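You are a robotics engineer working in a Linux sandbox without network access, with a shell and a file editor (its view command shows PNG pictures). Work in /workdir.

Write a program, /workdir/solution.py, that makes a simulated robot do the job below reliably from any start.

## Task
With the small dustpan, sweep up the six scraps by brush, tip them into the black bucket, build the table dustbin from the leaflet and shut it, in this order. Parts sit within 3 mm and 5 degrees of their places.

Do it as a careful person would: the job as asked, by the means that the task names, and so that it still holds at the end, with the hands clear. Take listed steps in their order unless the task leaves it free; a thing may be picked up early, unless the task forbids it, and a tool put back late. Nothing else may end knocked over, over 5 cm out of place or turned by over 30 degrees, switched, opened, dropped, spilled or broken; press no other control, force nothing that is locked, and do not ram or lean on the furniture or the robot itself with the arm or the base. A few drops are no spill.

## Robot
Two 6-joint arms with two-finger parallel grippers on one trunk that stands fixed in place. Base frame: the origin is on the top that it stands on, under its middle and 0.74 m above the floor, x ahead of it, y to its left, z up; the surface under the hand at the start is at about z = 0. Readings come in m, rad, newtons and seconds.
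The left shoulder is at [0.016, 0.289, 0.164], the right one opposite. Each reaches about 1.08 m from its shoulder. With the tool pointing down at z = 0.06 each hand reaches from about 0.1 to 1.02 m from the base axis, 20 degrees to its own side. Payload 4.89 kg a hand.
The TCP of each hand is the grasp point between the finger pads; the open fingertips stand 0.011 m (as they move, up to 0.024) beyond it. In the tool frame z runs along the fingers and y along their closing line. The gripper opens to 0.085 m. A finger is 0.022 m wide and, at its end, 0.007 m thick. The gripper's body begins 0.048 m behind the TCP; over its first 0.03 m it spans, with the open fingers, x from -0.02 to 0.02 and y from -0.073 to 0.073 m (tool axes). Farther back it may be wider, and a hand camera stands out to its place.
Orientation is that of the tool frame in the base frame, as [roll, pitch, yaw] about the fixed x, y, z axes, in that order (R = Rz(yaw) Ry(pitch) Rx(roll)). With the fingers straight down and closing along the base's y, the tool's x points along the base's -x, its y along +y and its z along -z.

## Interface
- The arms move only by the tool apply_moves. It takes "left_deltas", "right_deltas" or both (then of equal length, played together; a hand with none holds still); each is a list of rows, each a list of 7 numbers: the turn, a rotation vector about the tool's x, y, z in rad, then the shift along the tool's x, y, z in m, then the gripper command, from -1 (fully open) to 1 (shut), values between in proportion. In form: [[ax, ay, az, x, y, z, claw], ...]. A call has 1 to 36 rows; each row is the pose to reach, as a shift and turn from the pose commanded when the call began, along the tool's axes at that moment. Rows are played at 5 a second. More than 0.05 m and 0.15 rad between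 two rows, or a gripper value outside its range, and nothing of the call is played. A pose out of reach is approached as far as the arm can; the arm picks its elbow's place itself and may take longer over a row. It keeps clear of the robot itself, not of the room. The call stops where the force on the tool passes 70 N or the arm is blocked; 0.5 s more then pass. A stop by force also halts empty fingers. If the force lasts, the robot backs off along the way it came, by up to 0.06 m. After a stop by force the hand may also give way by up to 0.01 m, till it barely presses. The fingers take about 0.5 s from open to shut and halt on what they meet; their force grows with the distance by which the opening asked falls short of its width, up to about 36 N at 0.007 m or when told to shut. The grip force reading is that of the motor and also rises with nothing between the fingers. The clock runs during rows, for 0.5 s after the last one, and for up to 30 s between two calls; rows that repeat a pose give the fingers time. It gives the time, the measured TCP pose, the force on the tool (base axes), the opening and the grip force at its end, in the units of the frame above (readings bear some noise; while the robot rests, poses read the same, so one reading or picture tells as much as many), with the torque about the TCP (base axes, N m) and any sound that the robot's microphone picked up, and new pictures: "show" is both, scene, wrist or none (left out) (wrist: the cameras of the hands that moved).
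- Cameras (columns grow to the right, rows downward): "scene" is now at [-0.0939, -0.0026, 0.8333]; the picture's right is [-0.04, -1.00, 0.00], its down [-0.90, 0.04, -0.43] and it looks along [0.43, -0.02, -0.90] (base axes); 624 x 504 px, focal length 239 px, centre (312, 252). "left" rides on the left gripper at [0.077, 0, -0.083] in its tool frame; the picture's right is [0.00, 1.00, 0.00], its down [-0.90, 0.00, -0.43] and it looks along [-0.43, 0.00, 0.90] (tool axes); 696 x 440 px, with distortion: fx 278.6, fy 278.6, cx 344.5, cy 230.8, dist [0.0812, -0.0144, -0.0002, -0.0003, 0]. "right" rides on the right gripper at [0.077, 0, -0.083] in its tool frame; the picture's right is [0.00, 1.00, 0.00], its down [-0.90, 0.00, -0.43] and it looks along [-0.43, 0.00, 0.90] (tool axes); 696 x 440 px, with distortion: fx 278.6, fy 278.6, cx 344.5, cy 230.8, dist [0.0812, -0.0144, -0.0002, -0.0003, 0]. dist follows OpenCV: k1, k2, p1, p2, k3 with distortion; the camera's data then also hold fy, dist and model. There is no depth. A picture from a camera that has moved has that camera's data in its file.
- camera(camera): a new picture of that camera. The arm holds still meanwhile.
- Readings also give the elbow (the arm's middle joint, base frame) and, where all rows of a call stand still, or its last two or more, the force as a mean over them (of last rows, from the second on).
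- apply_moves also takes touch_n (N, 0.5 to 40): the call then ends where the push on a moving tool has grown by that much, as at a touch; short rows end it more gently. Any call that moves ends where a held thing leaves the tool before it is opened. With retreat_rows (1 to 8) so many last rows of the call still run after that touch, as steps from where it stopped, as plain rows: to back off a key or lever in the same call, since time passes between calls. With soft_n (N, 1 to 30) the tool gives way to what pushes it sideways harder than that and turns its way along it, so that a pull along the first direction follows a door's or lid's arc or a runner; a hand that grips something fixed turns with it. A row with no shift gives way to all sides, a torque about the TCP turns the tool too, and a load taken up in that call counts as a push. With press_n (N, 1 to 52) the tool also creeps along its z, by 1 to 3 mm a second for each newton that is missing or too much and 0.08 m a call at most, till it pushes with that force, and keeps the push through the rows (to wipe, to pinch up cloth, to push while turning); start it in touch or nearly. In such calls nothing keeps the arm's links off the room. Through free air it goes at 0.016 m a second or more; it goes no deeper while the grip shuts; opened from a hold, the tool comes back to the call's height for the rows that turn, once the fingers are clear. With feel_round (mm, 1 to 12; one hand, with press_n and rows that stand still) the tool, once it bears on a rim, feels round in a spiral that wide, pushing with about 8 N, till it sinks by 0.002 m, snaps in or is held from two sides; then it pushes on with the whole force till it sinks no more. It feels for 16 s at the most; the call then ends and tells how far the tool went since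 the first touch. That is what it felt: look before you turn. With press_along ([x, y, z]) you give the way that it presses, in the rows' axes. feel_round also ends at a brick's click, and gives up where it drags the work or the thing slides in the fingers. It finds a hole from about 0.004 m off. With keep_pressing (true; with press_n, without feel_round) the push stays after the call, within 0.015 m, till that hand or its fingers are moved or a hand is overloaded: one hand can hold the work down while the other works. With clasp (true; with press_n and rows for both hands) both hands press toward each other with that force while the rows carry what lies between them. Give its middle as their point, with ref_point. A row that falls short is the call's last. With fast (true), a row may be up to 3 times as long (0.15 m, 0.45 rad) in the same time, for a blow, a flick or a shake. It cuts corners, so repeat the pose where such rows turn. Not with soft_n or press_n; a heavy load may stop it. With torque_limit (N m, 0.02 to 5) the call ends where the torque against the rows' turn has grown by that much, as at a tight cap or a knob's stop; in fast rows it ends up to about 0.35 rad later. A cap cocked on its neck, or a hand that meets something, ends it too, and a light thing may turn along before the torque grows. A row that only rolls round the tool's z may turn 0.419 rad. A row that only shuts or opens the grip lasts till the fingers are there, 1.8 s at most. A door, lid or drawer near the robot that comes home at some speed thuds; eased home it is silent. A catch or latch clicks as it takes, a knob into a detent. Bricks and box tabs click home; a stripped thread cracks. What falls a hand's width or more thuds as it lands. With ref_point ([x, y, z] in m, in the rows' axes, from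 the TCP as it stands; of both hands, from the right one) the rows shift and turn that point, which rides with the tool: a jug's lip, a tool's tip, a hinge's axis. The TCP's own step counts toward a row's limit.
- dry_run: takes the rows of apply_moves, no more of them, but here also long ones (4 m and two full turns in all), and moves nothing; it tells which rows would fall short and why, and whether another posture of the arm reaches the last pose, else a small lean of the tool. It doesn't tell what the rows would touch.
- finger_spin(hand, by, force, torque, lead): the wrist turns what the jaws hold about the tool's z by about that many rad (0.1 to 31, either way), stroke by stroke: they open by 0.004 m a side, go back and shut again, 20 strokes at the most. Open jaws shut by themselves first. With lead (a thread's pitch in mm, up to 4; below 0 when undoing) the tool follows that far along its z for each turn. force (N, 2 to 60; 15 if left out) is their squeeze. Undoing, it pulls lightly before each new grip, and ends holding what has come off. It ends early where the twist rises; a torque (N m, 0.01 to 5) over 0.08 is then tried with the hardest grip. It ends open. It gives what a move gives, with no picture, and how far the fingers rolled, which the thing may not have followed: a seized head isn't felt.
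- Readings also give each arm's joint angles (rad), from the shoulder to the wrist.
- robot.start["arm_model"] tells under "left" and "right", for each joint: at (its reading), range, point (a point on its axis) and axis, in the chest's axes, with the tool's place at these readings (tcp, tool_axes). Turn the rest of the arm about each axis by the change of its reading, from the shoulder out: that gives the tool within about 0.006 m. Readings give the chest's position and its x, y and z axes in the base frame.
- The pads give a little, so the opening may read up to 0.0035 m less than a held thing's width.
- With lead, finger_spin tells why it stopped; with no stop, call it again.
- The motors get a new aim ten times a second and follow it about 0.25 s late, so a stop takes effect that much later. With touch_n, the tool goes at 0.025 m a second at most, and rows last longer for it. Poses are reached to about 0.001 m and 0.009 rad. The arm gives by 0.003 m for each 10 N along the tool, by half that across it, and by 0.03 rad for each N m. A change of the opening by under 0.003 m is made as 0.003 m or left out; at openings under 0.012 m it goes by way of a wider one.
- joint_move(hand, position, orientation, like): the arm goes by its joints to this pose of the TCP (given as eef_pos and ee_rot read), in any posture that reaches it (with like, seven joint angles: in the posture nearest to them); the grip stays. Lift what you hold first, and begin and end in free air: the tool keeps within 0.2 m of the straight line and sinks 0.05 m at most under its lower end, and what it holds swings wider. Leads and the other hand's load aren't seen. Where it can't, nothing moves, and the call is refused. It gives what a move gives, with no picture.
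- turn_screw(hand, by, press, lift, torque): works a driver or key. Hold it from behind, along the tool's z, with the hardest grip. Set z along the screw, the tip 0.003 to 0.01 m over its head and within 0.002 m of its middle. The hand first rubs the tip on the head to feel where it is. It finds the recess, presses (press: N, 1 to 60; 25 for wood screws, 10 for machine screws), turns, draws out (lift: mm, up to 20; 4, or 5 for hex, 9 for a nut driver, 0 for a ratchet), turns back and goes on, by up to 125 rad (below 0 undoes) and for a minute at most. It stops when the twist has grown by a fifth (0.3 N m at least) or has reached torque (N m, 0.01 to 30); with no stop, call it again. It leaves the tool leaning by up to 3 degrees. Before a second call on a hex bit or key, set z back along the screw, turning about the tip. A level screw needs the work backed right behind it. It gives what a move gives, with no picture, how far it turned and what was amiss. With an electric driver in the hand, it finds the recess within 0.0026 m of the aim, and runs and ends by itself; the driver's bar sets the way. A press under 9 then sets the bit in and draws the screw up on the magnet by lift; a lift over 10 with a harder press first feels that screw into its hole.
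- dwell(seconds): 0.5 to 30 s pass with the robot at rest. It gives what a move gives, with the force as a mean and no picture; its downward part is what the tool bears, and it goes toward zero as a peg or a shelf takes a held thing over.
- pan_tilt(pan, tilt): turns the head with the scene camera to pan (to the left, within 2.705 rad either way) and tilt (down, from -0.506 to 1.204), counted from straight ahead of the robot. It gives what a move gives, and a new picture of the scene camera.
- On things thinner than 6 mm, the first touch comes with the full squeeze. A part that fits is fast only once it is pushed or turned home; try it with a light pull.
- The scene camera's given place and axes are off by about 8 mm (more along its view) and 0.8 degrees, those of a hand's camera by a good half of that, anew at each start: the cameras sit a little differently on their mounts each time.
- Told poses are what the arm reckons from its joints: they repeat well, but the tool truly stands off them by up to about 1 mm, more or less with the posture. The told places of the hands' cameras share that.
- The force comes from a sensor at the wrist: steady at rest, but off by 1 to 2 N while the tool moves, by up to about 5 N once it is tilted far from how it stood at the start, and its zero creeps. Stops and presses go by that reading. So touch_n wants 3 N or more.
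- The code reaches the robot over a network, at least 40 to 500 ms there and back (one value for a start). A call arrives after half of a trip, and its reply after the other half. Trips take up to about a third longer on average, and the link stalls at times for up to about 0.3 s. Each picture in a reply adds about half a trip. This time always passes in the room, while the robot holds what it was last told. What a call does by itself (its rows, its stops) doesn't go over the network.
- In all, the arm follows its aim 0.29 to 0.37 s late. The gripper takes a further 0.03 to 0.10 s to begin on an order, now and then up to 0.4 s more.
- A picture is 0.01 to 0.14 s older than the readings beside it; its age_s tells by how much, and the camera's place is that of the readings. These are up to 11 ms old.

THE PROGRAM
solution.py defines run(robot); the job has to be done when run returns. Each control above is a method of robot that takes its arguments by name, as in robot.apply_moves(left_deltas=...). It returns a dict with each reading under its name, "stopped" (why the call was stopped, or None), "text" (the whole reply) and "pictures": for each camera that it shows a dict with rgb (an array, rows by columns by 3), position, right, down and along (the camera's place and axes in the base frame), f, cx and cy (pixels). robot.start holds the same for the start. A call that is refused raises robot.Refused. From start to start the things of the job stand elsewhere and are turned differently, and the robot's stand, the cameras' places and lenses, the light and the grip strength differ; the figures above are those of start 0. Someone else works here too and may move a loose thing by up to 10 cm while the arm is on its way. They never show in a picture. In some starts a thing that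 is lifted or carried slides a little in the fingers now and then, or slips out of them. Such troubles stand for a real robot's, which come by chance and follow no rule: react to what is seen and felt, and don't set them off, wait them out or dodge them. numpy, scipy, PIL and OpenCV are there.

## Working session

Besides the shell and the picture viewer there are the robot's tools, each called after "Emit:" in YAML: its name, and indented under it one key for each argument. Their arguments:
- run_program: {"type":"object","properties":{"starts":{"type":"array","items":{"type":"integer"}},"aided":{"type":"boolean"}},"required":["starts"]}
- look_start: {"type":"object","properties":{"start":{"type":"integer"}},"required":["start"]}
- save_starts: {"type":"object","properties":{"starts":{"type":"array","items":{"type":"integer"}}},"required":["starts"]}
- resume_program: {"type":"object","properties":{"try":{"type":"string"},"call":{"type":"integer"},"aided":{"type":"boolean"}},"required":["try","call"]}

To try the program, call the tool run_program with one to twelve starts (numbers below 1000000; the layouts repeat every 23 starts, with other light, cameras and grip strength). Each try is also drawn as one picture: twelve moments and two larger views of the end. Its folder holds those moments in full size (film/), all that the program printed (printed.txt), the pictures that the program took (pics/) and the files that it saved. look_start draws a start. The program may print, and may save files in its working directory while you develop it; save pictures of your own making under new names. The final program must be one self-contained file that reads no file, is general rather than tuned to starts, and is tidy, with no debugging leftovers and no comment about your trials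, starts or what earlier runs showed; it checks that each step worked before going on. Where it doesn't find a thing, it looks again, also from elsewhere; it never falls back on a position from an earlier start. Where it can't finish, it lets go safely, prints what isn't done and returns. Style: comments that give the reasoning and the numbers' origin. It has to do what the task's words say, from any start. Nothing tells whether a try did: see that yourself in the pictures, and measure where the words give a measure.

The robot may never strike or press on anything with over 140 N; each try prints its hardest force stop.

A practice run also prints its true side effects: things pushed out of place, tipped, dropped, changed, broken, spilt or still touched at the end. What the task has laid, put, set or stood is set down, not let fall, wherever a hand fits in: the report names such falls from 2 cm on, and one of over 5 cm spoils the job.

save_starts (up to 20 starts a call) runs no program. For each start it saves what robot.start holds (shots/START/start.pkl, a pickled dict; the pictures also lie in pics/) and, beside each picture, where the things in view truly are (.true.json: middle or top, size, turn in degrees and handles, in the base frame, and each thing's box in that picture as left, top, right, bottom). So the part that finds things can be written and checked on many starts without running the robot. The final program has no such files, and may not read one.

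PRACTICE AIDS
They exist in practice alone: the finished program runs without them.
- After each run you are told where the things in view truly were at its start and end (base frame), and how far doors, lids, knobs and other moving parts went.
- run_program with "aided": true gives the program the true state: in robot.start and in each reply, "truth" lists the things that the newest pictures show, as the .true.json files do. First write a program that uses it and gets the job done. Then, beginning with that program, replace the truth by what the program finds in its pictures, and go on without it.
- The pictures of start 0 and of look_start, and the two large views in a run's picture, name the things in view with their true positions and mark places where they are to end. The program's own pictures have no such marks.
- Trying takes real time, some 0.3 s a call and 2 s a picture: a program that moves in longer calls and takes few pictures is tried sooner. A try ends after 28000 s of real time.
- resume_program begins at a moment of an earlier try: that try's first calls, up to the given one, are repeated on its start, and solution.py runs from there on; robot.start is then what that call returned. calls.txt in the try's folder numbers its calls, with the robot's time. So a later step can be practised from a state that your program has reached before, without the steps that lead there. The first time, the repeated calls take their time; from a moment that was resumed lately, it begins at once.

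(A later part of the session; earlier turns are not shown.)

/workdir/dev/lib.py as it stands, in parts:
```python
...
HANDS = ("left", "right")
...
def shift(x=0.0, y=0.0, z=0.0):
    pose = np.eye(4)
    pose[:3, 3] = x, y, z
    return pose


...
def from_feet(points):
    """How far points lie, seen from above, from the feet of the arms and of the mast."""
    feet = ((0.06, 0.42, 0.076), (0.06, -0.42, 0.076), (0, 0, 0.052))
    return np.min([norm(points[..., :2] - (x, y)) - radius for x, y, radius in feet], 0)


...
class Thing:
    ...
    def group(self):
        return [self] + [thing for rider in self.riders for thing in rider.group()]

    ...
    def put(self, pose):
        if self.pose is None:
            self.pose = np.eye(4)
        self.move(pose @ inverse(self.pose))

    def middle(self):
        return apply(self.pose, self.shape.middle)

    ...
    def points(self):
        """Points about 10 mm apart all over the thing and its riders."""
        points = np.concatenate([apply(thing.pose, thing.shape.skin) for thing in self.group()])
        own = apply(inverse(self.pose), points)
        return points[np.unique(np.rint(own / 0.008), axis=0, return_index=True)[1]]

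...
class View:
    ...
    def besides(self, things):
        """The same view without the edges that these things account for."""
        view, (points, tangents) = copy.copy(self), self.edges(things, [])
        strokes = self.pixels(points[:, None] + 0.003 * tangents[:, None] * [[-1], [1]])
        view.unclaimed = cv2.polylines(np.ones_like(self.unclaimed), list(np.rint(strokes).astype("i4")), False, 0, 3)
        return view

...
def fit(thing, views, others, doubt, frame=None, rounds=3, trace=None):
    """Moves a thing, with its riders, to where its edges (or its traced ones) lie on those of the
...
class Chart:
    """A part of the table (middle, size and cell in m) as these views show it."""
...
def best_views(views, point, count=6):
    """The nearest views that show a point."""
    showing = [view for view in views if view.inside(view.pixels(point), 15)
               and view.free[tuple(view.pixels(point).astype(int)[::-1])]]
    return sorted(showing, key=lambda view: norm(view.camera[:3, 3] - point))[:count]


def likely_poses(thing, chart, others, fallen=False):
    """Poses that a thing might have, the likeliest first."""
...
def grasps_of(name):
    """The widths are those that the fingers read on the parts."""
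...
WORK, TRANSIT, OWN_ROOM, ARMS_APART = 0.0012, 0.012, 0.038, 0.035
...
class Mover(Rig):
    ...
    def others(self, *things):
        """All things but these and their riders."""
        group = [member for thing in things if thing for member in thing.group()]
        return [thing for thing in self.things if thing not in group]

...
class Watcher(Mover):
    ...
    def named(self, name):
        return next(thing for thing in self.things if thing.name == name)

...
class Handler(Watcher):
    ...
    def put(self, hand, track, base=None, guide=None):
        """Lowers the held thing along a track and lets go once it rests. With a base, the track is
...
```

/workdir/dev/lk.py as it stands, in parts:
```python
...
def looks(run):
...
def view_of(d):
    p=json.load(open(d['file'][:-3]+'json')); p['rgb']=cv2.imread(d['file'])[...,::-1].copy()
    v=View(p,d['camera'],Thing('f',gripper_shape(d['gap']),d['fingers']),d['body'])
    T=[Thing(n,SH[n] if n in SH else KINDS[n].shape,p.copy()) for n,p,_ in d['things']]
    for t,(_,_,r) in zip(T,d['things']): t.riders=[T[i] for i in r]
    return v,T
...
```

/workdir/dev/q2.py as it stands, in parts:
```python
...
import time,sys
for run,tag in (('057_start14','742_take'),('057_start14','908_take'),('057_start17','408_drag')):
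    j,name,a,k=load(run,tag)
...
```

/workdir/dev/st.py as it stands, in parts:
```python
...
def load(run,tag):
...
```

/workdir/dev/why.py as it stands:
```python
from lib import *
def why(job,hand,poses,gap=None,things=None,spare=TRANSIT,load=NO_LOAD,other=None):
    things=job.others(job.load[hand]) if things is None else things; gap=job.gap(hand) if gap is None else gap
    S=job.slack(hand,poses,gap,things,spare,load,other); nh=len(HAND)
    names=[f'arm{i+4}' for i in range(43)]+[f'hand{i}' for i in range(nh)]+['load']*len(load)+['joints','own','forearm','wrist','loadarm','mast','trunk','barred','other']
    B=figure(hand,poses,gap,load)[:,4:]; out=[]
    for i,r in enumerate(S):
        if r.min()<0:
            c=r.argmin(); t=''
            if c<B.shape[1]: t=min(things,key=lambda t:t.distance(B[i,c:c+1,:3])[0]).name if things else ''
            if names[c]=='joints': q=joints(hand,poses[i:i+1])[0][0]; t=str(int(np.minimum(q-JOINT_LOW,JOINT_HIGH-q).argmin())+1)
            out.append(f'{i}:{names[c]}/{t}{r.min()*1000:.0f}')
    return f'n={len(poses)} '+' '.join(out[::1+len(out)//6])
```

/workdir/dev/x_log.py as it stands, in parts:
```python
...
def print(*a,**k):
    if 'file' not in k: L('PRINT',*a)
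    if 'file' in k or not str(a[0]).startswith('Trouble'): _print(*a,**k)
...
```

```bash
cd /workdir && sed -n 95,273p src/50_sight.py; cat dev/fallv.py
```

```text
    """Which of the points the balls (x, y, z, radius) hide from an eye."""
    length, centres = norm(points - eye)[:, None], balls[:, :3] - eye
    along = (points - eye) @ centres.T / length
    return ((dot(centres, centres) - along ** 2 < balls[:, 3] ** 2) & (along > 0) & (along < length)).any(1)


class View:
    """A picture with its camera (x right, y down, z along), the fingers in front of it and the
    balls (x, y, z, radius) round the rest of the robot."""

    def __init__(self, picture, camera, fingers, body):
        self.rgb, self.camera, self.fingers, self.body = picture["rgb"], camera, [fingers], body
        self.lens = np.array([[picture["f"], 0, picture["cx"]], [0, picture.get("fy", picture["f"]), picture["cy"]], [0, 0, 1]])
        self.bend = np.array(picture.get("dist", [0.0] * 5), float)
        self.unclaimed = np.ones(self.rgb.shape[:2], "u1")

    def besides(self, things):
        """The same view without the edges that these things account for."""
        view, (points, tangents) = copy.copy(self), self.edges(things, [])
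        strokes = self.pixels(points[:, None] + 0.003 * tangents[:, None] * [[-1], [1]])
        view.unclaimed = cv2.polylines(np.ones_like(self.unclaimed), list(np.rint(strokes).astype("i4")), False, 0, 3)
        return view

    def tones(self):
        """Brightness and two colour axes as logarithms, so that shade changes only the first."""
        red, green, blue = cv2.split(np.log(cv2.GaussianBlur(self.rgb.astype("f4"), (0, 0), 0.7) + 12))
        return cv2.merge([(red + 2 * green + blue) / 4, red - green, (red + green) / 2 - blue])

    def free(self):
        """The pixels that the fingers leave free, with 8 px to spare."""
        coarse = np.stack(np.meshgrid(*(np.arange(2, size, 4) for size in self.rgb.shape[1::-1])), -1)
        far = apply(self.camera, 0.25 * self.rays(coarse))
        covered = hidden(far, self.camera[:3, 3], self.fingers).reshape(coarse.shape[:2]).astype("u1")
        return 1 - cv2.resize(cv2.dilate(covered, np.ones((5, 5))), self.rgb.shape[1::-1])

    def bare(self):
        """The free pixels that show no other part of the robot either."""
        coarse = np.stack(np.meshgrid(*(np.arange(2, size, 4) for size in self.rgb.shape[1::-1])), -1)
        covered = shaded(apply(self.camera, self.rays(coarse)), self.camera[:3, 3], self.body + (0, 0, 0, 0.012))
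        return self.free * (1 - cv2.resize(covered.reshape(coarse.shape[:2]).astype("u1"), self.rgb.shape[1::-1]))

    def table_tint(self):
        """Most of what lies before the robot at table height is bare table."""
        pixels = self.pixels(np.mgrid[0:0.6:0.01, -0.62:0.62:0.01, 0:1].T.reshape(-1, 3))
        columns, rows = pixels[self.inside(pixels)].astype(int).T
        return np.median(self.tones[rows, columns, 1:][self.bare[rows, columns] > 0], 0)

    def pixels(self, points):
        """Where points show; those behind the camera get a place far outside the picture."""
        x, y, z = np.moveaxis((points - self.camera[:3, 3]) @ self.camera[:3, :3], -1, 0)
        x, y = x / np.maximum(z, 1e-4), y / np.maximum(z, 1e-4)
        k1, k2, p1, p2 = self.bend[:4]
        r2 = np.minimum(x * x + y * y, 3)
        gain = 1 + k1 * r2 + k2 * r2 * r2
        bent = np.stack([x * gain + 2 * p1 * x * y + p2 * (r2 + 2 * x * x), y * gain + p1 * (r2 + 2 * y * y) + 2 * p2 * x * y], -1)
        return np.where(z[..., None] > 0.01, bent * np.diag(self.lens)[:2] + self.lens[:2, 2], -1e4)

    def inside(self, pixels, border=4):
        return ((pixels > border) & (pixels < np.array(self.rgb.shape[1::-1]) - 1 - border)).all(-1)

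    def rays(self, pixels):
        """Unit directions, in the camera's frame, through these pixels."""
        plane = cv2.undistortPoints(np.asarray(pixels, float).reshape(-1, 1, 2), self.lens, self.bend)[:, 0]
        rays = np.column_stack([plane, np.ones(len(plane))])
        return rays / norm(rays)[:, None]

    def edges(self, group, others):
        """The points and directions of the group's edges that this view can see."""
        eye, points, tangents = self.camera[:3, 3], [], []
        for thing in group:
            point, normal = apply(thing.pose, thing.shape.points), thing.shape.normals @ thing.pose[:3, :3].T
            tangent = thing.shape.tangents @ thing.pose[:3, :3].T
            across = np.cross(tangent, eye - point)
            # A rounded corner makes an edge only where the ray grazes it (its lines are 8 degrees apart).
            keep = np.abs(dot(normal, eye - point)) < math.sin(4 * DEG) * norm(across)
            keep &= self.inside(self.pixels(point)) & (norm(across) > 0.25 * norm(eye - point))
            points.append(point[keep])
            tangents.append(tangent[keep])
        points, tangents = np.concatenate(points), np.concatenate(tangents)
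        seen = ~hidden(points, eye, group + [thing for thing in others if thing not in group] + self.fingers)
        seen &= ~shaded(points, eye, self.body) & (self.unclaimed[tuple(np.rint(self.pixels(points)).astype(int).T[::-1])] > 0)
        return points[seen], tangents[seen]


def sample(image, pixels, order=cv2.INTER_LINEAR):
    return cv2.remap(image, pixels.astype("f4"), None, order, borderMode=cv2.BORDER_REPLICATE)


PROFILE_STEP = 0.5    # pixels between the samples across an edge
FAINT_EDGE = 0.025    # the change of tone a pixel that counts half: some four times the grain


def edge_profiles(view, points, tangents, frame, reach):
    """For each edge point: the picture's edges across it, as weighted peaks, and how many
    pixels the point goes across its edge with each of the frame's six motions."""
    pixels = view.pixels(points)
    along = view.pixels(points + 1e-4 * tangents) - pixels
    along /= norm(along)[:, None] + 1e-12
    across = along[:, ::-1] * [1, -1]
    slope = np.stack([dot(view.pixels(points + 1e-4 * axis) - pixels, across) / 1e-4 for axis in frame[:3, :3].T], 1)
    levers = np.hstack([slope, np.cross(apply(inverse(frame), points), slope)])
    offsets = np.arange(-reach - 2, reach + 3) * PROFILE_STEP
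    spots = pixels[:, None] + offsets[:, None] * across[:, None]
    tones = sum(sample(view.tones, spots + side * along[:, None], cv2.INTER_CUBIC) for side in (-1.2, 0, 1.2)) / 3
    change = norm(tones[:, 2:] - tones[:, :-2])
    before, here, after = change[:, :-2], change[:, 1:-1], change[:, 2:]
    weights = np.where((here > before) & (here >= after), here ** 2 / (here ** 2 + FAINT_EDGE ** 2), 0)
    places = offsets[2:-2] + PROFILE_STEP * np.clip((after - before) / (2 * (2 * here - before - after) + 1e-9), -0.5, 0.5)
    return weights, places, levers


def best_motion(weights, places, levers, doubt, search):
    """The motion, in units of doubt, that lays the most edge points on edges of the picture:
    first by drawing many and narrowing down on the best, then by least squares."""
    levers, reach, rows = levers * doubt, weights.shape[1] // 2, np.arange(len(weights))
    motion, scatter = np.zeros(6), np.eye(6)
    for _ in range(6 if search else 0):
        blur = np.clip(0.3 * np.sqrt(np.mean(dot(levers @ scatter, levers @ scatter))), 0.6, 3.0)
        bell = -0.5 * (np.arange(-int(4 * blur), int(4 * blur) + 1)[None] * PROFILE_STEP / blur) ** 2
        worth = np.exp(ndimage.grey_dilation(np.log(weights + 1e-3), structure=bell, mode="nearest"))
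        worth -= worth.mean(1, keepdims=True)
        worth[:, [0, -1]] = 0
        drawn = motion + RANDOM.standard_normal((400, 6)) @ scatter.T
        drawn[0] = motion
        some = rows[::1 + len(rows) // 500]
        column = np.clip(np.rint(drawn @ levers[some].T / PROFILE_STEP).astype(int) + reach, 0, 2 * reach)
        order = np.argsort(0.003 * dot(drawn, drawn) - worth[some, column].mean(1))
        motion, elite = drawn[order[0]], drawn[order[:30]] - drawn[order[0]]
        scatter = np.linalg.cholesky(elite.T @ elite / len(elite) + 1e-6 * np.eye(6))
    for blur in (1.0, 0.8, 0.7, 0.6, 0.6):
        misses = places - (levers @ motion)[:, None]
        support = weights * np.exp(-0.5 * (misses / blur) ** 2)
        nearest = support.argmax(1)
        weight, miss = support[rows, nearest], misses[rows, nearest]
        # Neighbouring points err alike, so that ten of them count as one reading good to 0.5 px.
        normal = 0.4 * levers.T @ (weight[:, None] * levers) + np.eye(6)
        motion = motion + np.linalg.solve(normal, 0.4 * levers.T @ (weight * miss) - motion)
    return motion * doubt, weight


def traced(thing, view, others):
    """The edges of a thing that a picture confirms, moved to where it shows them, in the thing's frame."""
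    points, tangents = view.edges(thing.group(), others)
    if not len(points):
        return points, tangents
    weights, places, levers = edge_profiles(view, points, tangents, np.eye(4), 8)
    support, slope = weights * np.exp(-0.5 * (places / 1.5) ** 2), levers[:, :3]
    points = points + slope * (places[np.arange(len(points)), support.argmax(1)] / dot(slope, slope))[:, None]
    confirmed = support.max(1) > 0.4
    return apply(inverse(thing.pose), points[confirmed]), tangents[confirmed] @ thing.pose[:3, :3]


def fit(thing, views, others, doubt, frame=None, rounds=3, trace=None):
    """Moves a thing, with its riders, to where its edges (or its traced ones) lie on those of the
    pictures. The doubt tells how far off it may be along and about the frame's axes (upright at its
    middle, if none is given). Returns the share of its visible edges that were met, and their count."""
    frame = shift(*thing.middle()) if frame is None else frame
    doubt, share, count = np.array(doubt, float), 0.0, 0
    for number in range(rounds):
        seen = [(view, apply(thing.pose, trace[0]), trace[1] @ thing.pose[:3, :3].T) if trace else
                (view, *view.edges(thing.group(), others)) for view in views]
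        seen = [entry for entry in seen if len(entry[1]) > 5]
        if not seen:
            return 0.0, 0
        nearest = min(norm(view.camera[:3, 3] - points).min() for view, points, _ in seen)
        swing_px = 280 / nearest * (doubt[:3].max() + thing.shape.radius * doubt[3:].max())
        reach = int(np.clip(2 * swing_px, 4, 40) / PROFILE_STEP)
        found = [edge_profiles(view, points, tangents, frame, reach) for view, points, tangents in seen]
        motion, weight = best_motion(*(np.concatenate(part) for part in zip(*found)), doubt, search=number < 2)
        thing.move(frame @ nudge(motion) @ inverse(frame))
        frame = frame @ nudge(motion)
        doubt, share, count = doubt * 0.4, weight.mean(), len(weight)
    return share, count


# fallv.py RUN name pic0 pic1 x y : offline search for a fallen thing
from lk import *
import time,lib
def test(run,name,a,b,x,y,show=True):
    LK=looks(run); vs=[view_of(LK[k])[0] for k in range(a,b+1)]; T=view_of(LK[b])[1]
    t=[q for q in T if q.name==name][0]; oth=[q for q in T if q not in t.group() and q.name not in('table',) and not (q.name=='scrap' and '056' in run)]
    for q in T:
        if q.riders and q.name=='plinth':
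            for g in q.group(): g.loose=False
    ch=Chart([v.besides(oth) for v in vs],(x/1000,y/1000),0.5,0.003)
    def rep(w,s,t0):
        m=true_mid(LK[b],t); print(run,name,w,round(s,2),f'{time.time()-t0:.0f}s','y%.0f t%.0f'%(yaw_of(t.pose)/DEG,tilt_of(t.pose)/DEG),m and (np.round((m['centre']-t.middle())*1000),m['yaw'],m['tilt']))
    t0=time.time(); rep('plain',locate(t,ch,oth),t0)
    t0=time.time(); rep('fallen',locate_fallen(t,ch,oth,[]),t0)
    if show: cv2.imwrite('/workdir/pics/t.png',np.hstack([draw(v,[(t,(0,0,255))],t.middle(),110,1,others=oth) for v in vs]))
if __name__=='__main__':
    for c in sys.argv[1:]:
        r,n,*k=c.split(','); test(r,n,*map(int,k))
```

```bash
cd /workdir/dev && export OMP_NUM_THREADS=1 && cat > q3.py <<'E'
from lk import *
import lib,time
def test(run,name,a,b,x,y):
    LK=looks(run); vs=[view_of(LK[k])[0] for k in range(a,b+1)]; T=view_of(LK[b])[1]
    t=[q for q in T if q.name==name][0]; oth=[q for q in T if q not in t.group() and q.name not in('table',)]
    ch=Chart([v.besides(oth) for v in vs],(x,y),0.5,0.003)
    for pose in likely_poses(t,ch,oth)[:12]:
        t.put(pose); s,c=fit(t,best_views(ch.views,t.middle()),oth,(0.004,0.004,0,0,0,0.1)); print(t.middle().round(3),round(s,2),c,len(t.shape.points),round(from_feet(t.points()).min(),3))
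test('057_start14','bucket',149,152,0.25,0.33)
for run in ('057_start14','057_start13','057_start17'):
    LK=looks(run); ks=sorted(LK); vs=[view_of(LK[k])[0] for k in ks[:12]]; T=view_of(LK[ks[13]])[1]
    print([(t.name,*[round(x,2) for x in fit(t,best_views(vs,t.middle()),[q for q in T if q.name!='table'],(0.002,0.002,0,0,0,0.03))],sum(len(p.shape.points) for p in t.group())) for t in T if t.loose and t.name!='scrap'])
E
python3 q3.py
```

```text
[0.306 0.338 0.057] 0.29 665 1049 0.114
[0.072 0.312 0.057] 0.58 16 1049 -0.016
[0.419 0.394 0.057] 0.16 550 1049 0.215
[0.397 0.175 0.057] 0.08 395 1049 0.272
[('shell', np.float64(0.59), 1817, 1644), ('bucket', np.float64(0.69), 705, 1049), ('hoop', np.float64(0.71), 1908, 559), ('plinth', np.float64(0.55), 3683, 1045), ('collar', np.float64(0.45), 1154, 1597), ('pan', np.float64(0.5), 1361, 468), ('brush', np.float64(0.54), 968, 641), ('roll', np.float64(0.52), 1010, 2050), ('roll', np.float64(0.48), 1016, 2050), ('pod', np.float64(0.76), 493, 583), ('comb', np.float64(0.68), 1478, 420), ('hook', np.float64(0.47), 1027, 304), ('label', np.float64(0.58), 1017, 238)]
[('shell', np.float64(0.6), 1418, 1644), ('bucket', np.float64(0.59), 321, 1049), ('hoop', np.float64(0.76), 1706, 559), ('plinth', np.float64(0.64), 3488, 1045), ('collar', np.float64(0.42), 891, 1597), ('pan', np.float64(0.54), 1184, 468), ('brush', np.float64(0.68), 878, 641), ('roll', np.float64(0.57), 1055, 2050), ('roll', np.float64(0.55), 1036, 2050), ('pod', np.float64(0.75), 499, 583), ('comb', np.float64(0.68), 1502, 420), ('hook', np.float64(0.65), 1124, 304), ('label', np.float64(0.66), 950, 238)]
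[('shell', np.float64(0.61), 1400, 1644), ('bucket', np.float64(0.72), 374, 1049), ('hoop', np.float64(0.82), 1663, 559), ('plinth', np.float64(0.67), 3634, 1045), ('collar', np.float64(0.48), 768, 1597), ('pan', np.float64(0.57), 1645, 468), ('brush', np.float64(0.67), 782, 641), ('roll', np.float64(0.59), 966, 2050), ('roll', np.float64(0.6), 829, 2050), ('pod', np.float64(0.82), 495, 583), ('comb', np.float64(0.74), 1081, 420), ('hook', np.float64(0.62), 1103, 304), ('label', np.float64(0.7), 875, 238)]
```

```bash
cd /workdir && grep -E "PRINT|STOPPED|fallen| drag " runs/057_start18/log.txt | cut -c1-190 | uniq | head -50; ls runs/057_start18/*.pkl | xargs -n1 basename | tr '\n' ' '; cat src/30_rig.py
```

```text
[ 352   717]    STOPPED stopped: INJECTED bucket left the tool
[ 352   717]   PRINT Trouble: the right hand stopped: INJECTED bucket left the tool.
[ 386   781]    fallen bucket pic 64 0.65 (305.0 390.4 42.0 y47 t87.9)  | true-mid [ 0. -0.  3.] y47.0 t88 10s
[ 386   781]   drag bucket
[ 415   837]    fallen bucket pic 68 0.66 (243.7 440.5 43.0 y47 t87.7)  | true-mid [2. 0. 2.] y47.0 t88 10s
[ 415   837]   drag bucket
[ 444   904]    fallen bucket pic 72 0.77 (284.4 370.4 43.7 y47 t87.7)  | true-mid [0. 1. 1.] y47.0 t88 11s
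[ 454   938]   PRINT Trouble: the right hand fell 0.047 m and 0.70 rad short.
[ 487   991]    fallen bucket pic 78 0.61 (282.4 370.1 42.7 y48 t87.3)  | true-mid [ 0. -0.  2.] y48.0 t88 13s
[ 499  1027]   PRINT Trouble: the right hand fell 0.047 m and 0.70 rad short.
[ 532  1078]    fallen bucket pic 84 0.62 (280.8 371.3 42.5 y49 t87.7)  | true-mid [ 0. -1.  2.] y49.0 t88 11s
[ 543  1112]   PRINT Trouble: the right hand fell 0.040 m and 0.58 rad short.
[ 576  1162]    fallen bucket pic 90 0.65 (280.2 371.7 42.1 y49 t87.8)  | true-mid [ 1. -1.  3.] y49.0 t88 13s
[ 956  1843]   STOPPED stopped: INJECTED shell left the tool
[ 956  1843]  PRINT Trouble: the left hand stopped: INJECTED shell left the tool.
[ 980  1877]   fallen shell pic 171 0.56 (266.9 18.2 15.7 y-93 t7.5)  | true-mid [ 0. -1.  2.] y-93.0 t7 17s
[1085  2081]   STOPPED stopped: INJECTED hoop left the tool
[1085  2081]  PRINT Trouble: the left hand stopped: INJECTED hoop left the tool.
[1103  2109]   fallen hoop pic 193 0.72 (423.0 197.8 0.1 y159 t0.1)  | true-mid [-0.  1. -0.] y-21.0 t0 7s
[1211  2312]   fallen hook pic 211 0.54 (441.8 -63.7 -1.7 y176 t0.8)  | true-mid [ 1. -1.  2.] y-5.0 t0 10s
[1284  2454] PRINT Trouble: the hook does not click.
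[1447  2792]   STOPPED stopped: INJECTED label left the tool
[1447  2792]  PRINT Trouble: the right hand stopped: INJECTED label left the tool.
[1468  2821]   fallen label pic 250 0.61 (184.6 36.2 8.4 y87 t90.2)  | true-mid [ 1.  1. -1.] y175.0 t90 7s
[1487  2862]   fallen label pic 253 0.68 (185.6 35.9 8.0 y86 t89.9)  | true-mid [ 0.  1. -0.] y175.0 t90 6s
[1487  2862]  drag label
[1526  2953]   fallen label pic 257 0.63 (184.7 38.5 7.9 y85 t89.7)  | true-mid [ 1. -1. -0.] y175.0 t90 7s
[1545  2996]   fallen label pic 260 0.65 (185.4 37.5 8.3 y86 t90.2)  | true-mid [ 1.  0. -1.] y175.0 t90 8s
[1545  2996]  drag label
[1579  3085]   fallen label pic 264 0.71 (184.5 28.7 8.6 y85 t91.0)  | true-mid [ 0.  1. -1.] y175.0 t90 9s
[1602  3137]   fallen label pic 267 0.6 (184.8 30.3 7.3 y87 t89.8)  | true-mid [-0. -0.  0.] y175.0 t90 9s
[1602  3137]  drag label
[1635  3220]   fallen label pic 271 0.62 (184.5 30.4 6.5 y85 t87.0)  | true-mid [ 0. -0.  1.] y176.0 t90 9s
[1658  3273]   fallen label pic 274 0.59 (184.5 30.8 7.3 y86 t90.1)  | true-mid [ 0. -1.  0.] y176.0 t90 9s
[1658  3273]  drag label
[1698  3390]   fallen label pic 278 0.72 (184.2 22.7 8.6 y85 t90.8)  | true-mid [ 1.  1. -1.] y176.0 t90 9s
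[1718  3437]   fallen label pic 281 0.63 (184.6 24.3 7.1 y86 t90.3)  | true-mid [ 0. -0.  1.] y176.0 t90 9s
[1718  3437]  drag label
[1749  3517]   fallen label pic 285 0.58 (183.0 24.2 9.1 y86 t89.9)  | true-mid [ 2.  1. -1.] y176.0 t90 9s
[1770  3561]   fallen label pic 288 0.67 (184.6 23.6 7.8 y86 t90.1)  | true-mid [ 0.  1. -0.] y176.0 t90 8s
[1770  3561]  drag label
[1802  3638]   fallen label pic 292 0.61 (183.2 26.1 8.4 y87 t91.4)  | true-mid [ 1. -0. -0.] y176.0 t90 9s
[1815  3669]   fallen label pic 295 0.63 (184.1 26.3 7.3 y87 t90.5)  | true-mid [-0. -0.  0.] y176.0 t90 7s
[1815  3669]  drag label
[1847  3747]   fallen label pic 299 0.56 (149.0 -54.1 6.9 y-89 t90.4)  | true-mid [-1.  0.  1.] y-177.0 t90 9s
[1868  3795]   fallen label pic 302 0.63 (147.7 -31.2 6.9 y93 t91.2)  | true-mid [-0. -1.  1.] y-177.0 t90 8s
[1896  3881]  PRINT Trouble: no hand can take the label as it is needed.
at1085_travel.pkl at1447_travel.pkl at1488_travel.pkl at1493_travel.pkl at1598_travel.pkl at1635_travel.pkl at1659_travel.pkl at1664_travel.pkl at1665_travel.pkl at1896_take.pkl at201_travel.pkl at238_travel.pkl at244_travel.pkl at272_travel.pkl at352_travel.pkl at432_travel.pkl at454_take.pkl at471_travel.pkl at499_take.pkl at516_travel.pkl at543_take.pkl at560_travel.pkl at572_travel.pkl at638_travel.pkl at754_travel.pkl at801_travel.pkl at956_put.pkl looks.pkl snap1.pkl snap10.pkl snap11.pkl snap12.pkl snap13.pkl snap2.pkl snap3.pkl snap4.pkl snap5.pkl snap6.pkl snap7.pkl snap8.pkl snap9.pkl # ---------------------------------------------------------------------------------------
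# Driving the robot.
# ---------------------------------------------------------------------------------------

class Rig:
    """Moves the hands to poses in the base frame. Rows count from the pose commanded last,
    which is not told; the measured pose stands in for it, so that errors do not add up."""

    def __init__(self, robot):
        self.robot, self.reading = robot, robot.start
        self.claw = {hand: -1.0 for hand in HANDS}
        self.load = {hand: None for hand in HANDS}      # the thing that a hand holds
        self.hold = {hand: None for hand in HANDS}      # its pose in the tool frame
        self.heard = ""

    def pose(self, hand):
        pose = shift(*self.reading[hand + "_eef_pos"])
        pose[:3, :3] = Rotation.from_euler("xyz", self.reading[hand + "_ee_rot"]).as_matrix()
        return pose

    def gap(self, hand):
        return min(max(self.reading[hand + "_finger_gap"], 0.0), FULL_GAP)

    def rows(self, hand, steps):
        return np.column_stack([rotvec(steps), steps[:, :3, 3], np.full(len(steps), self.claw[hand])])

    def refused(self, hand, path):
        """The first pose of a path at which the robot would stop, to keep clear of itself; or None."""
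        poses = path[np.unique(np.linspace(0, len(path) - 1, 36).round().astype(int))]
        rows = self.rows(hand, inverse(self.pose(hand)) @ poses)
        # A dry run takes turns as they are written, so they must count on beyond half a turn.
        for before, row in itertools.pairwise(rows):
            if norm(row[:3] - before[:3]) > math.pi:
                row[:3] *= 1 - 2 * math.pi / norm(row[:3])
        rows = rows[:np.append(norm(rows[:, :3]) > 4.5, True).argmax()]      # toward a full turn the axis is lost
        try:
            found = re.search(r"row (\d+): the arm would meet", self.robot.dry_run(**{hand + "_deltas": rows.tolist()})["text"])
        except self.robot.Refused:      # too long a path to be judged
            return None
        return poses[int(found[1]) - 1] if found else None

    def send(self, steps, **options):
        """One call, with the steps that each hand is to make. Returns why it stopped, or None."""
        options.update({hand + "_deltas": self.rows(hand, poses).tolist() for hand, poses in steps.items()})
        try:
            self.reading = self.robot.apply_moves(**options)
        except self.robot.Refused as refusal:
            raise Trouble(f"a move was refused: {refusal}") from refusal
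        self.heard += " " + (self.reading.get("heard") or "")
        for hand, thing in self.load.items():
            if thing:
                thing.put(self.pose(hand) @ self.hold[hand])
        return self.reading["stopped"]

    def play(self, hand, poses, **options):
        """Plays one row a pose. Returns whether that ended at a touch which was felt for."""
        start = self.pose(hand)
        for first in range(0, len(poses), 36):
            rows = np.array(poses[first:first + 36])
            stopped = self.send({hand: inverse(start) @ rows}, **options)
            if stopped and "as much as was asked" in stopped:
                return True
            if stopped:
                raise Trouble(f"the {hand} hand {stopped}")
            # Poses are reached to 0.009 rad, which skews the far end of a long call by some mm.
            distance, angle = apart(self.pose(hand), rows[-1])
            if distance > 0.012 or angle > 0.05:
                raise Trouble(f"the {hand} hand fell {distance:.3f} m and {angle:.2f} rad short")
            start = rows[-1]
        return False

    def follow(self, hand, path, pace=1.0):
        """Runs along a path at this share of the top speed (a row may be 0.05 m and 0.15 rad),
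        with a soft start and stop. The last pose is repeated, since the arm lags by 0.37 s."""
        path = np.concatenate([self.pose(hand)[None], path])
        steps = inverse(path[:-1]) @ path[1:]
        cost = np.maximum(norm(steps[:, :3, 3]) / 0.047, norm(rotvec(steps)) / 0.14) / pace
        clock = np.concatenate([[0], np.cumsum(cost + 1e-9)])
        count = math.ceil(clock[-1]) + (2 if clock[-1] > 1.5 else 0)
        speed = np.minimum(1, np.minimum(np.arange(1, count + 1), np.arange(count, 0, -1)) / 2.5)
        rows = []
        for at in np.cumsum(speed) / speed.sum() * clock[-1]:
            i = min(np.searchsorted(clock, at, side="right") - 1, len(steps) - 1)
            part = (at - clock[i]) / (clock[i + 1] - clock[i])
            rows.append(path[i] @ nudge(part * np.concatenate([steps[i, :3, 3], rotvec(steps[i])])))
        self.play(hand, rows + rows[-1:])

    def glide(self, hand, goal, pace=0.4):
        self.follow(hand, line(self.pose(hand), goal), pace)

    def feel(self, hand, goal, step=0.004, force=4.0):
        """Goes straight toward a pose and tells whether it touched something on the way. A stop
        comes 0.25 s late, so the last 5 mm, where a touch is likeliest, go in rows of 1 mm."""
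        start = self.pose(hand)
        way = goal[:3, 3] - start[:3, 3]
        near = shift(*-way * min(0.005 / (norm(way) + 1e-9), 1)) @ goal
        return self.play(hand, np.concatenate([line(start, near, step), line(near, goal, MM)]), touch_n=force)

    def grip(self, hand, gap):
        """Asks for this opening, 0 being the hardest grip, and returns the one reached."""
        claw = float(np.clip(1 - 2 * gap / FULL_GAP, -1, 1))
        if claw != self.claw[hand]:
            self.claw[hand] = claw
            self.send({hand: np.tile(np.eye(4), (3, 1, 1))})
        return self.gap(hand)
```

```bash
cd /workdir && grep -E "^ *(45[0-4]) " runs/057_start18/calls.txt | cut -c1-400; grep -E "^\[ *(44[4-9]|45[0-4]|148[7-9]|149[0-9]|150[0-9]) " runs/057_start18/log.txt | cut -c1-200; cd dev;  export OMP_NUM_THREADS=1 && cat > q4.py <<'E'
from st import *
from why import *
j,name,a,k=load('057_start18','454_take')
print(j.reading['text'][:1500])
j,name,a,k=load('057_start18','1488_travel')
print([(t.name, *t.middle().round(3).tolist()) for t in j.things])
t=j.named('label'); print(t.pose.round(3))
E
python3 q4.py
```

```text
450 927.3 s apply_moves
451 930.9 s apply_moves
452 932.5 s apply_moves
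453 932.6 s camera
454 937.7 s apply_moves
[ 444   904]    locate bucket 0.32 (205.6 294.4 -0.0 y7 t0.0)  | true-mid [120.  38. -10.] y47.0 t88
[ 444   904]    fallen bucket pic 72 0.77 (284.4 370.4 43.7 y47 t87.7)  | true-mid [0. 1. 1.] y47.0 t88 11s
[ 444   904]   close_on bucket <right w3 c2.61 at[-58.   8. 128.] lean30>
[ 449   925]    fu bucket pic73 0.69/130 d[-1.   0.9  0. ] 1.0deg (282.7 370.5 43.7 y48 t87.7)  | true-mid [ 1. -0.  1.] y47.0 t88
[ 451   931]    feel right False left [-0.5  0.3 -0. ] F [ 2. -2. -2.]
[ 452   932]    grip right 3.2
[ 453   932]    fu bucket pic74 0.68/74 d[0.1 0.1 0.1] 0.1deg (282.5 370.6 43.7 y48 t87.5)  | true-mid [ 1. -1.  1.] y47.0 t87
[ 454   938]   RAISE Trouble the right hand fell 0.047 m and 0.70 rad short in take
[ 454   938]   TEXT ['right hand out of reach, approached as far as the arm can: row 21 (row 21: the arm would meet the other arm; short by 0.006 m and 0.087 rad)'] left (314.7 272.4 385.3 y78 t169.5)
[ 454   938]   PRINT Trouble: the right hand fell 0.047 m and 0.70 rad short.
[1487  2862]   locate label 0.37 (183.7 36.8 21.0 y178 t90.0)  | true-mid [  3.   0. -12.] y175.0 t90
[1487  2862]   fallen label pic 253 0.68 (185.6 35.9 8.0 y86 t89.9)  | true-mid [ 0.  1. -0.] y175.0 t90 6s
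[1487  2862]  drag label
[1488  2879]   grip right 0.0
[1488  2879]   RAISE NoWay the right hand finds no way to [0.18 0.03 0.07] in travel
[1488  2879]   grip right 0.0
[1488  2879]   RAISE NoWay the right hand finds no way to [0.18 0.03 0.07] in travel
[1488  2879]   grip right 0.0
[1488  2879]   RAISE NoWay the right hand finds no way to [0.18 0.03 0.07] in travel
[1488  2879]   grip right 0.0
[1493  2890]   DRY right hand would fall short: row 34, 35, 36 (row 34: the arm would meet the robot's body; short by 0.024 m and 0.0 rad; another posture of the arm reaches the last pose)
[1493  2890]   RAISE NoWay the right hand finds no way to [0.17 0.02 0.07] in travel
[1494  2892]   grip left 0.0
[1502  2911]   feel left True left [-0.2 -0.1 -9.8] F [-0. -1. -1.]
[1503  2914]   press 4 left z0.0247 F[1. 1. 3.] right z0.5003 F[1. 2. 0.]
[1504  2916]   lose label
[1504  2916]  find label
t: 937.7
left_eef_pos: [0.3147, 0.2724, 0.3853]
left_ee_rot: [3.138, -0.183, -1.74]
left_force: [-0.2, 0.7, 0.1]
left_torque: [-0.13, -0.06, -0.01]
left_finger_gap: 0.0853
left_finger_force: 0.1
left_joint angles: [-0.117, -0.565, 0.0, 1.862, 1.241, 1.396, 1.279]
left_elbow: [-0.1658, 0.3869, 0.5229]
right_eef_pos: [0.3194, 0.2597, 0.1305]
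right_ee_rot: [-3.112, 0.266, -0.757]
right_force: [1.6, 0.0, -1.0]
right_torque: [-0.07, 0.2, 0.06]
right_finger_gap: 0.0029
right_finger_force: 27.5
right_joint angles: [0.934, 0.572, 0.0, 1.429, 2.065, 1.311, -1.438]
right_elbow: [0.191, -0.231, 0.5209]
right hand out of reach, approached as far as the arm can: row 21 (row 21: the arm would meet the other arm; short by 0.006 m and 0.087 rad)
right joints allow a turn about the tool's z of: [4.363, -1.571]
chest position: [0.0001, 0.0001, 0.164]
chest axes: [[1.0, 0.0, 0.0], [0.0, 1.0, 0.0], [0.0, 0.0, 1.0]]
head pan, tilt: [0.08, 1.094]
[('table', 0.321, 0.103, 0.5), ('leaflet', 0.615, 0.024, 0.13), ('shell', 0.274, 0.019, 0.081), ('bucket', 0.275, 0.018, 0.103), ('hoop', 0.276, 0.018, 0.156), ('plinth', 0.274, 0.019, 0.011), ('collar', 0.261, 0.02, 0.158), ('lid', 0.333, 0.018, 0.233), ('pan', 0.235, -0.379, 0.02), ('brush', 0.436, -0.241, 0.026), ('roll', 0.272, -0.018, 0.025), ('roll', 0.274, 0.058, 0.025), ('pod', 0.274, 0.019, 0.024), ('comb', 0.271, -0.072, 0.156), ('hook', 0.277, 0.112, 0.157), ('label', 0.185, 0.025, 0.009)]
[[-0.016 -0.996 -0.086  0.186]
 [ 0.003  0.086 -0.996  0.036]
 [ 1.    -0.016  0.002  0.008]
 [ 0.     0.     0.     1.   ]]
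```

```bash
cd /workdir/dev;  export OMP_NUM_THREADS=1 && cat > q4.py <<'E'
from st import *
from why import *
j,name,a,k=load('057_start18','1488_travel')
t=j.named('label')
import collections
for h in HANDS:
  for g in grasps_of('label'):
    tool=t.pose@g.pose
    if tool[2,2]<-0.5 and abs(tool[1,1])>0.9 and tool[0,2]>0.2 and g.opening-g.width>0.01:
        print(h,round(g.width*1000),'z',tool[:3,2].round(2),'x',tool[:3,0].round(1),tool[:3,3].round(3), why(j,h,np.array([tool@shift(z=-b) for b in (0,0.035,0.07)]+[shift(z=0.025)@tool]),g.opening,j.others(t),WORK))
E
python3 q4.py | head -50
```

```text
left 22 z [ 0.27 -0.03 -0.96] x [ 1.  -0.1  0.3] [0.18  0.025 0.025] n=4 0:hand3/bucket-31 1:hand3/collar-29 3:hand3/hoop-28
left 22 z [ 0.27 -0.03 -0.96] x [-1.   0.1 -0.3] [0.18  0.025 0.025] n=4 0:arm46/collar-9 1:hand14/collar-5 3:hand13/collar-15
left 22 z [ 0.27 -0.03 -0.96] x [ 1.  -0.1  0.3] [0.179 0.026 0.029] n=4 0:hand3/bucket-30 1:hand3/collar-25 3:hand3/collar-31
left 22 z [ 0.27 -0.03 -0.96] x [-1.   0.1 -0.3] [0.179 0.026 0.029] n=4 0:arm46/collar-9 1:hand14/collar-3 3:hand13/collar-13
left 22 z [ 0.27 -0.03 -0.96] x [ 1.  -0.1  0.3] [0.177 0.026 0.034] n=4 0:hand3/bucket-29 1:hand3/collar-20 3:hand3/collar-28
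left 22 z [ 0.27 -0.03 -0.96] x [-1.   0.1 -0.3] [0.177 0.026 0.034] n=4 0:hand13/collar-9 3:hand13/collar-11
left 22 z [ 0.27 -0.03 -0.96] x [ 1.  -0.1  0.3] [0.184 0.025 0.026] n=4 0:hand3/bucket-28 1:hand3/collar-28 3:hand3/bucket-26
left 22 z [ 0.27 -0.03 -0.96] x [-1.   0.1 -0.3] [0.184 0.025 0.026] n=4 0:arm46/collar-13 1:hand13/collar-8 3:hand13/collar-18
left 22 z [ 0.27 -0.03 -0.96] x [ 1.  -0.1  0.3] [0.182 0.025 0.031] n=4 0:hand3/bucket-30 1:hand3/collar-23 3:hand3/collar-29
left 22 z [ 0.27 -0.03 -0.96] x [-1.   0.1 -0.3] [0.182 0.025 0.031] n=4 0:arm46/collar-13 1:hand14/collar-6 3:hand13/collar-17
left 22 z [ 0.27 -0.03 -0.96] x [ 1.  -0.1  0.3] [0.181 0.025 0.035] n=4 0:hand3/bucket-31 1:hand3/collar-19 3:hand3/collar-27
left 22 z [ 0.27 -0.03 -0.96] x [-1.   0.1 -0.3] [0.181 0.025 0.035] n=4 0:arm46/collar-11 1:hand14/collar-2 3:hand13/collar-15
left 22 z [ 0.27 -0.03 -0.96] x [ 1.  -0.1  0.3] [0.176 0.026 0.024] n=4 0:hand3/shell-28 1:hand3/collar-28 3:hand3/hoop-31
left 22 z [ 0.27 -0.03 -0.96] x [-1.   0.1 -0.3] [0.176 0.026 0.024] n=4 0:arm46/collar-5 1:hand14/collar-1 3:hand14/collar-12
left 22 z [ 0.27 -0.03 -0.96] x [ 1.  -0.1  0.3] [0.175 0.026 0.028] n=4 0:hand3/shell-30 1:hand3/collar-24 3:hand3/collar-30
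left 22 z [ 0.27 -0.03 -0.96] x [-1.   0.1 -0.3] [0.175 0.026 0.028] n=4 0:arm46/collar-5 3:hand13/collar-9
left 22 z [ 0.27 -0.03 -0.96] x [ 1.  -0.1  0.3] [0.173 0.026 0.033] n=4 0:hand3/shell-31 1:hand3/collar-19 3:hand3/collar-30
left 22 z [ 0.27 -0.03 -0.96] x [-1.   0.1 -0.3] [0.173 0.026 0.033] n=4 0:hand14/collar-8 3:hand14/collar-8
left 22 z [ 0.51 -0.05 -0.86] x [ 0.9 -0.1  0.5] [0.176 0.026 0.023] n=4 0:hand3/collar-31 1:hand3/collar-5 2:trunk/-4 3:hand3/collar-21
left 22 z [ 0.51 -0.05 -0.86] x [-0.9  0.1 -0.5] [0.176 0.026 0.023] n=4 0:mast/-22 1:mast/-21 2:trunk/-8 3:mast/-13
left 22 z [ 0.51 -0.05 -0.86] x [ 0.9 -0.1  0.5] [0.173 0.026 0.027] n=4 0:hand3/collar-27 1:hand3/collar-0 2:trunk/-7 3:hand3/collar-16
left 22 z [ 0.51 -0.05 -0.86] x [-0.9  0.1 -0.5] [0.173 0.026 0.027] n=4 0:mast/-23 1:mast/-20 2:trunk/-9 3:mast/-12
left 22 z [ 0.51 -0.05 -0.86] x [ 0.9 -0.1  0.5] [0.171 0.026 0.031] n=4 0:hand3/collar-23 2:trunk/-9 3:hand3/collar-11
left 22 z [ 0.51 -0.05 -0.86] x [-0.9  0.1 -0.5] [0.171 0.026 0.031] n=4 0:mast/-23 1:mast/-18 2:trunk/-10 3:mast/-12
left 22 z [ 0.51 -0.05 -0.86] x [ 0.9 -0.1  0.5] [0.179 0.025 0.025] n=4 0:hand3/collar-31 1:hand3/collar-6 2:trunk/-1 3:hand3/collar-20
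left 22 z [ 0.51 -0.05 -0.86] x [-0.9  0.1 -0.5] [0.179 0.025 0.025] n=4 0:mast/-18 1:mast/-18 2:trunk/-5 3:mast/-9
left 22 z [ 0.51 -0.05 -0.86] x [ 0.9 -0.1  0.5] [0.177 0.026 0.029] n=4 0:hand3/collar-28 1:hand3/collar-2 2:trunk/-4 3:hand3/collar-15
left 22 z [ 0.51 -0.05 -0.86] x [-0.9  0.1 -0.5] [0.177 0.026 0.029] n=4 0:mast/-19 1:mast/-17 2:trunk/-6 3:mast/-9
left 22 z [ 0.51 -0.05 -0.86] x [ 0.9 -0.1  0.5] [0.174 0.026 0.034] n=4 0:hand3/collar-25 2:trunk/-6 3:hand3/collar-10
left 22 z [ 0.51 -0.05 -0.86] x [-0.9  0.1 -0.5] [0.174 0.026 0.034] n=4 0:mast/-20 1:mast/-15 2:trunk/-6 3:mast/-8
left 22 z [ 0.51 -0.05 -0.86] x [ 0.9 -0.1  0.5] [0.172 0.026 0.021] n=4 0:hand3/collar-30 1:hand3/collar-3 2:trunk/-7 3:hand3/collar-21
left 22 z [ 0.51 -0.05 -0.86] x [-0.9  0.1 -0.5] [0.172 0.026 0.021] n=4 0:mast/-25 1:mast/-24 2:trunk/-10 3:mast/-16
left 22 z [ 0.51 -0.05 -0.86] x [ 0.9 -0.1  0.5] [0.17  0.026 0.025] n=4 0:hand3/collar-28 2:trunk/-9 3:hand3/collar-16
left 22 z [ 0.51 -0.05 -0.86] x [-0.9  0.1 -0.5] [0.17  0.026 0.025] n=4 0:mast/-26 1:mast/-23 2:trunk/-12 3:mast/-16
left 22 z [ 0.51 -0.05 -0.86] x [ 0.9 -0.1  0.5] [0.167 0.026 0.029] n=4 0:hand3/collar-23 2:trunk/-12 3:hand3/collar-11
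left 22 z [ 0.51 -0.05 -0.86] x [-0.9  0.1 -0.5] [0.167 0.026 0.029] n=4 0:mast/-26 1:mast/-21 2:trunk/-12 3:mast/-15
left 22 z [ 0.72 -0.06 -0.7 ] x [ 0.7 -0.1  0.7] [0.172 0.026 0.02 ] n=4 0:trunk/-35 1:trunk/-42 2:trunk/-59 3:trunk/-22
left 22 z [ 0.72 -0.06 -0.7 ] x [-0.7  0.1 -0.7] [0.172 0.026 0.02 ] n=4 0:trunk/-35 1:mast/-47 2:trunk/-59 3:mast/-31
left 22 z [ 0.72 -0.06 -0.7 ] x [ 0.7 -0.1  0.7] [0.169 0.026 0.024] n=4 0:trunk/-35 1:trunk/-45 2:trunk/-60 3:trunk/-26
left 22 z [ 0.72 -0.06 -0.7 ] x [-0.7  0.1 -0.7] [0.169 0.026 0.024] n=4 0:trunk/-35 1:mast/-48 2:trunk/-60 3:mast/-33
left 22 z [ 0.72 -0.06 -0.7 ] x [ 0.7 -0.1  0.7] [0.165 0.027 0.027] n=4 0:trunk/-35 1:trunk/-48 2:trunk/-60 3:trunk/-29
left 22 z [ 0.72 -0.06 -0.7 ] x [-0.7  0.1 -0.7] [0.165 0.027 0.027] n=4 0:mast/-35 1:mast/-49 2:trunk/-60 3:mast/-35
left 22 z [ 0.72 -0.06 -0.7 ] x [ 0.7 -0.1  0.7] [0.175 0.026 0.023] n=4 0:trunk/-32 1:trunk/-41 2:trunk/-57 3:trunk/-20
left 22 z [ 0.72 -0.06 -0.7 ] x [-0.7  0.1 -0.7] [0.175 0.026 0.023] n=4 0:trunk/-32 1:mast/-45 2:trunk/-57 3:mast/-29
left 22 z [ 0.72 -0.06 -0.7 ] x [ 0.7 -0.1  0.7] [0.171 0.026 0.026] n=4 0:trunk/-32 1:trunk/-44 2:trunk/-58 3:trunk/-24
left 22 z [ 0.72 -0.06 -0.7 ] x [-0.7  0.1 -0.7] [0.171 0.026 0.026] n=4 0:trunk/-32 1:mast/-46 2:trunk/-58 3:mast/-31
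left 22 z [ 0.72 -0.06 -0.7 ] x [ 0.7 -0.1  0.7] [0.168 0.026 0.03 ] n=4 0:trunk/-32 1:trunk/-47 2:trunk/-59 3:trunk/-27
left 22 z [ 0.72 -0.06 -0.7 ] x [-0.7  0.1 -0.7] [0.168 0.026 0.03 ] n=4 0:mast/-34 1:mast/-47 2:trunk/-59 3:mast/-33
left 22 z [ 0.72 -0.06 -0.7 ] x [ 0.7 -0.1  0.7] [0.169 0.026 0.017] n=4 0:trunk/-38 1:trunk/-44 2:trunk/-61 3:trunk/-25
left 22 z [ 0.72 -0.06 -0.7 ] x [-0.7  0.1 -0.7] [0.169 0.026 0.017] n=4 0:trunk/-38 1:mast/-49 2:trunk/-61 3:mast/-33
```

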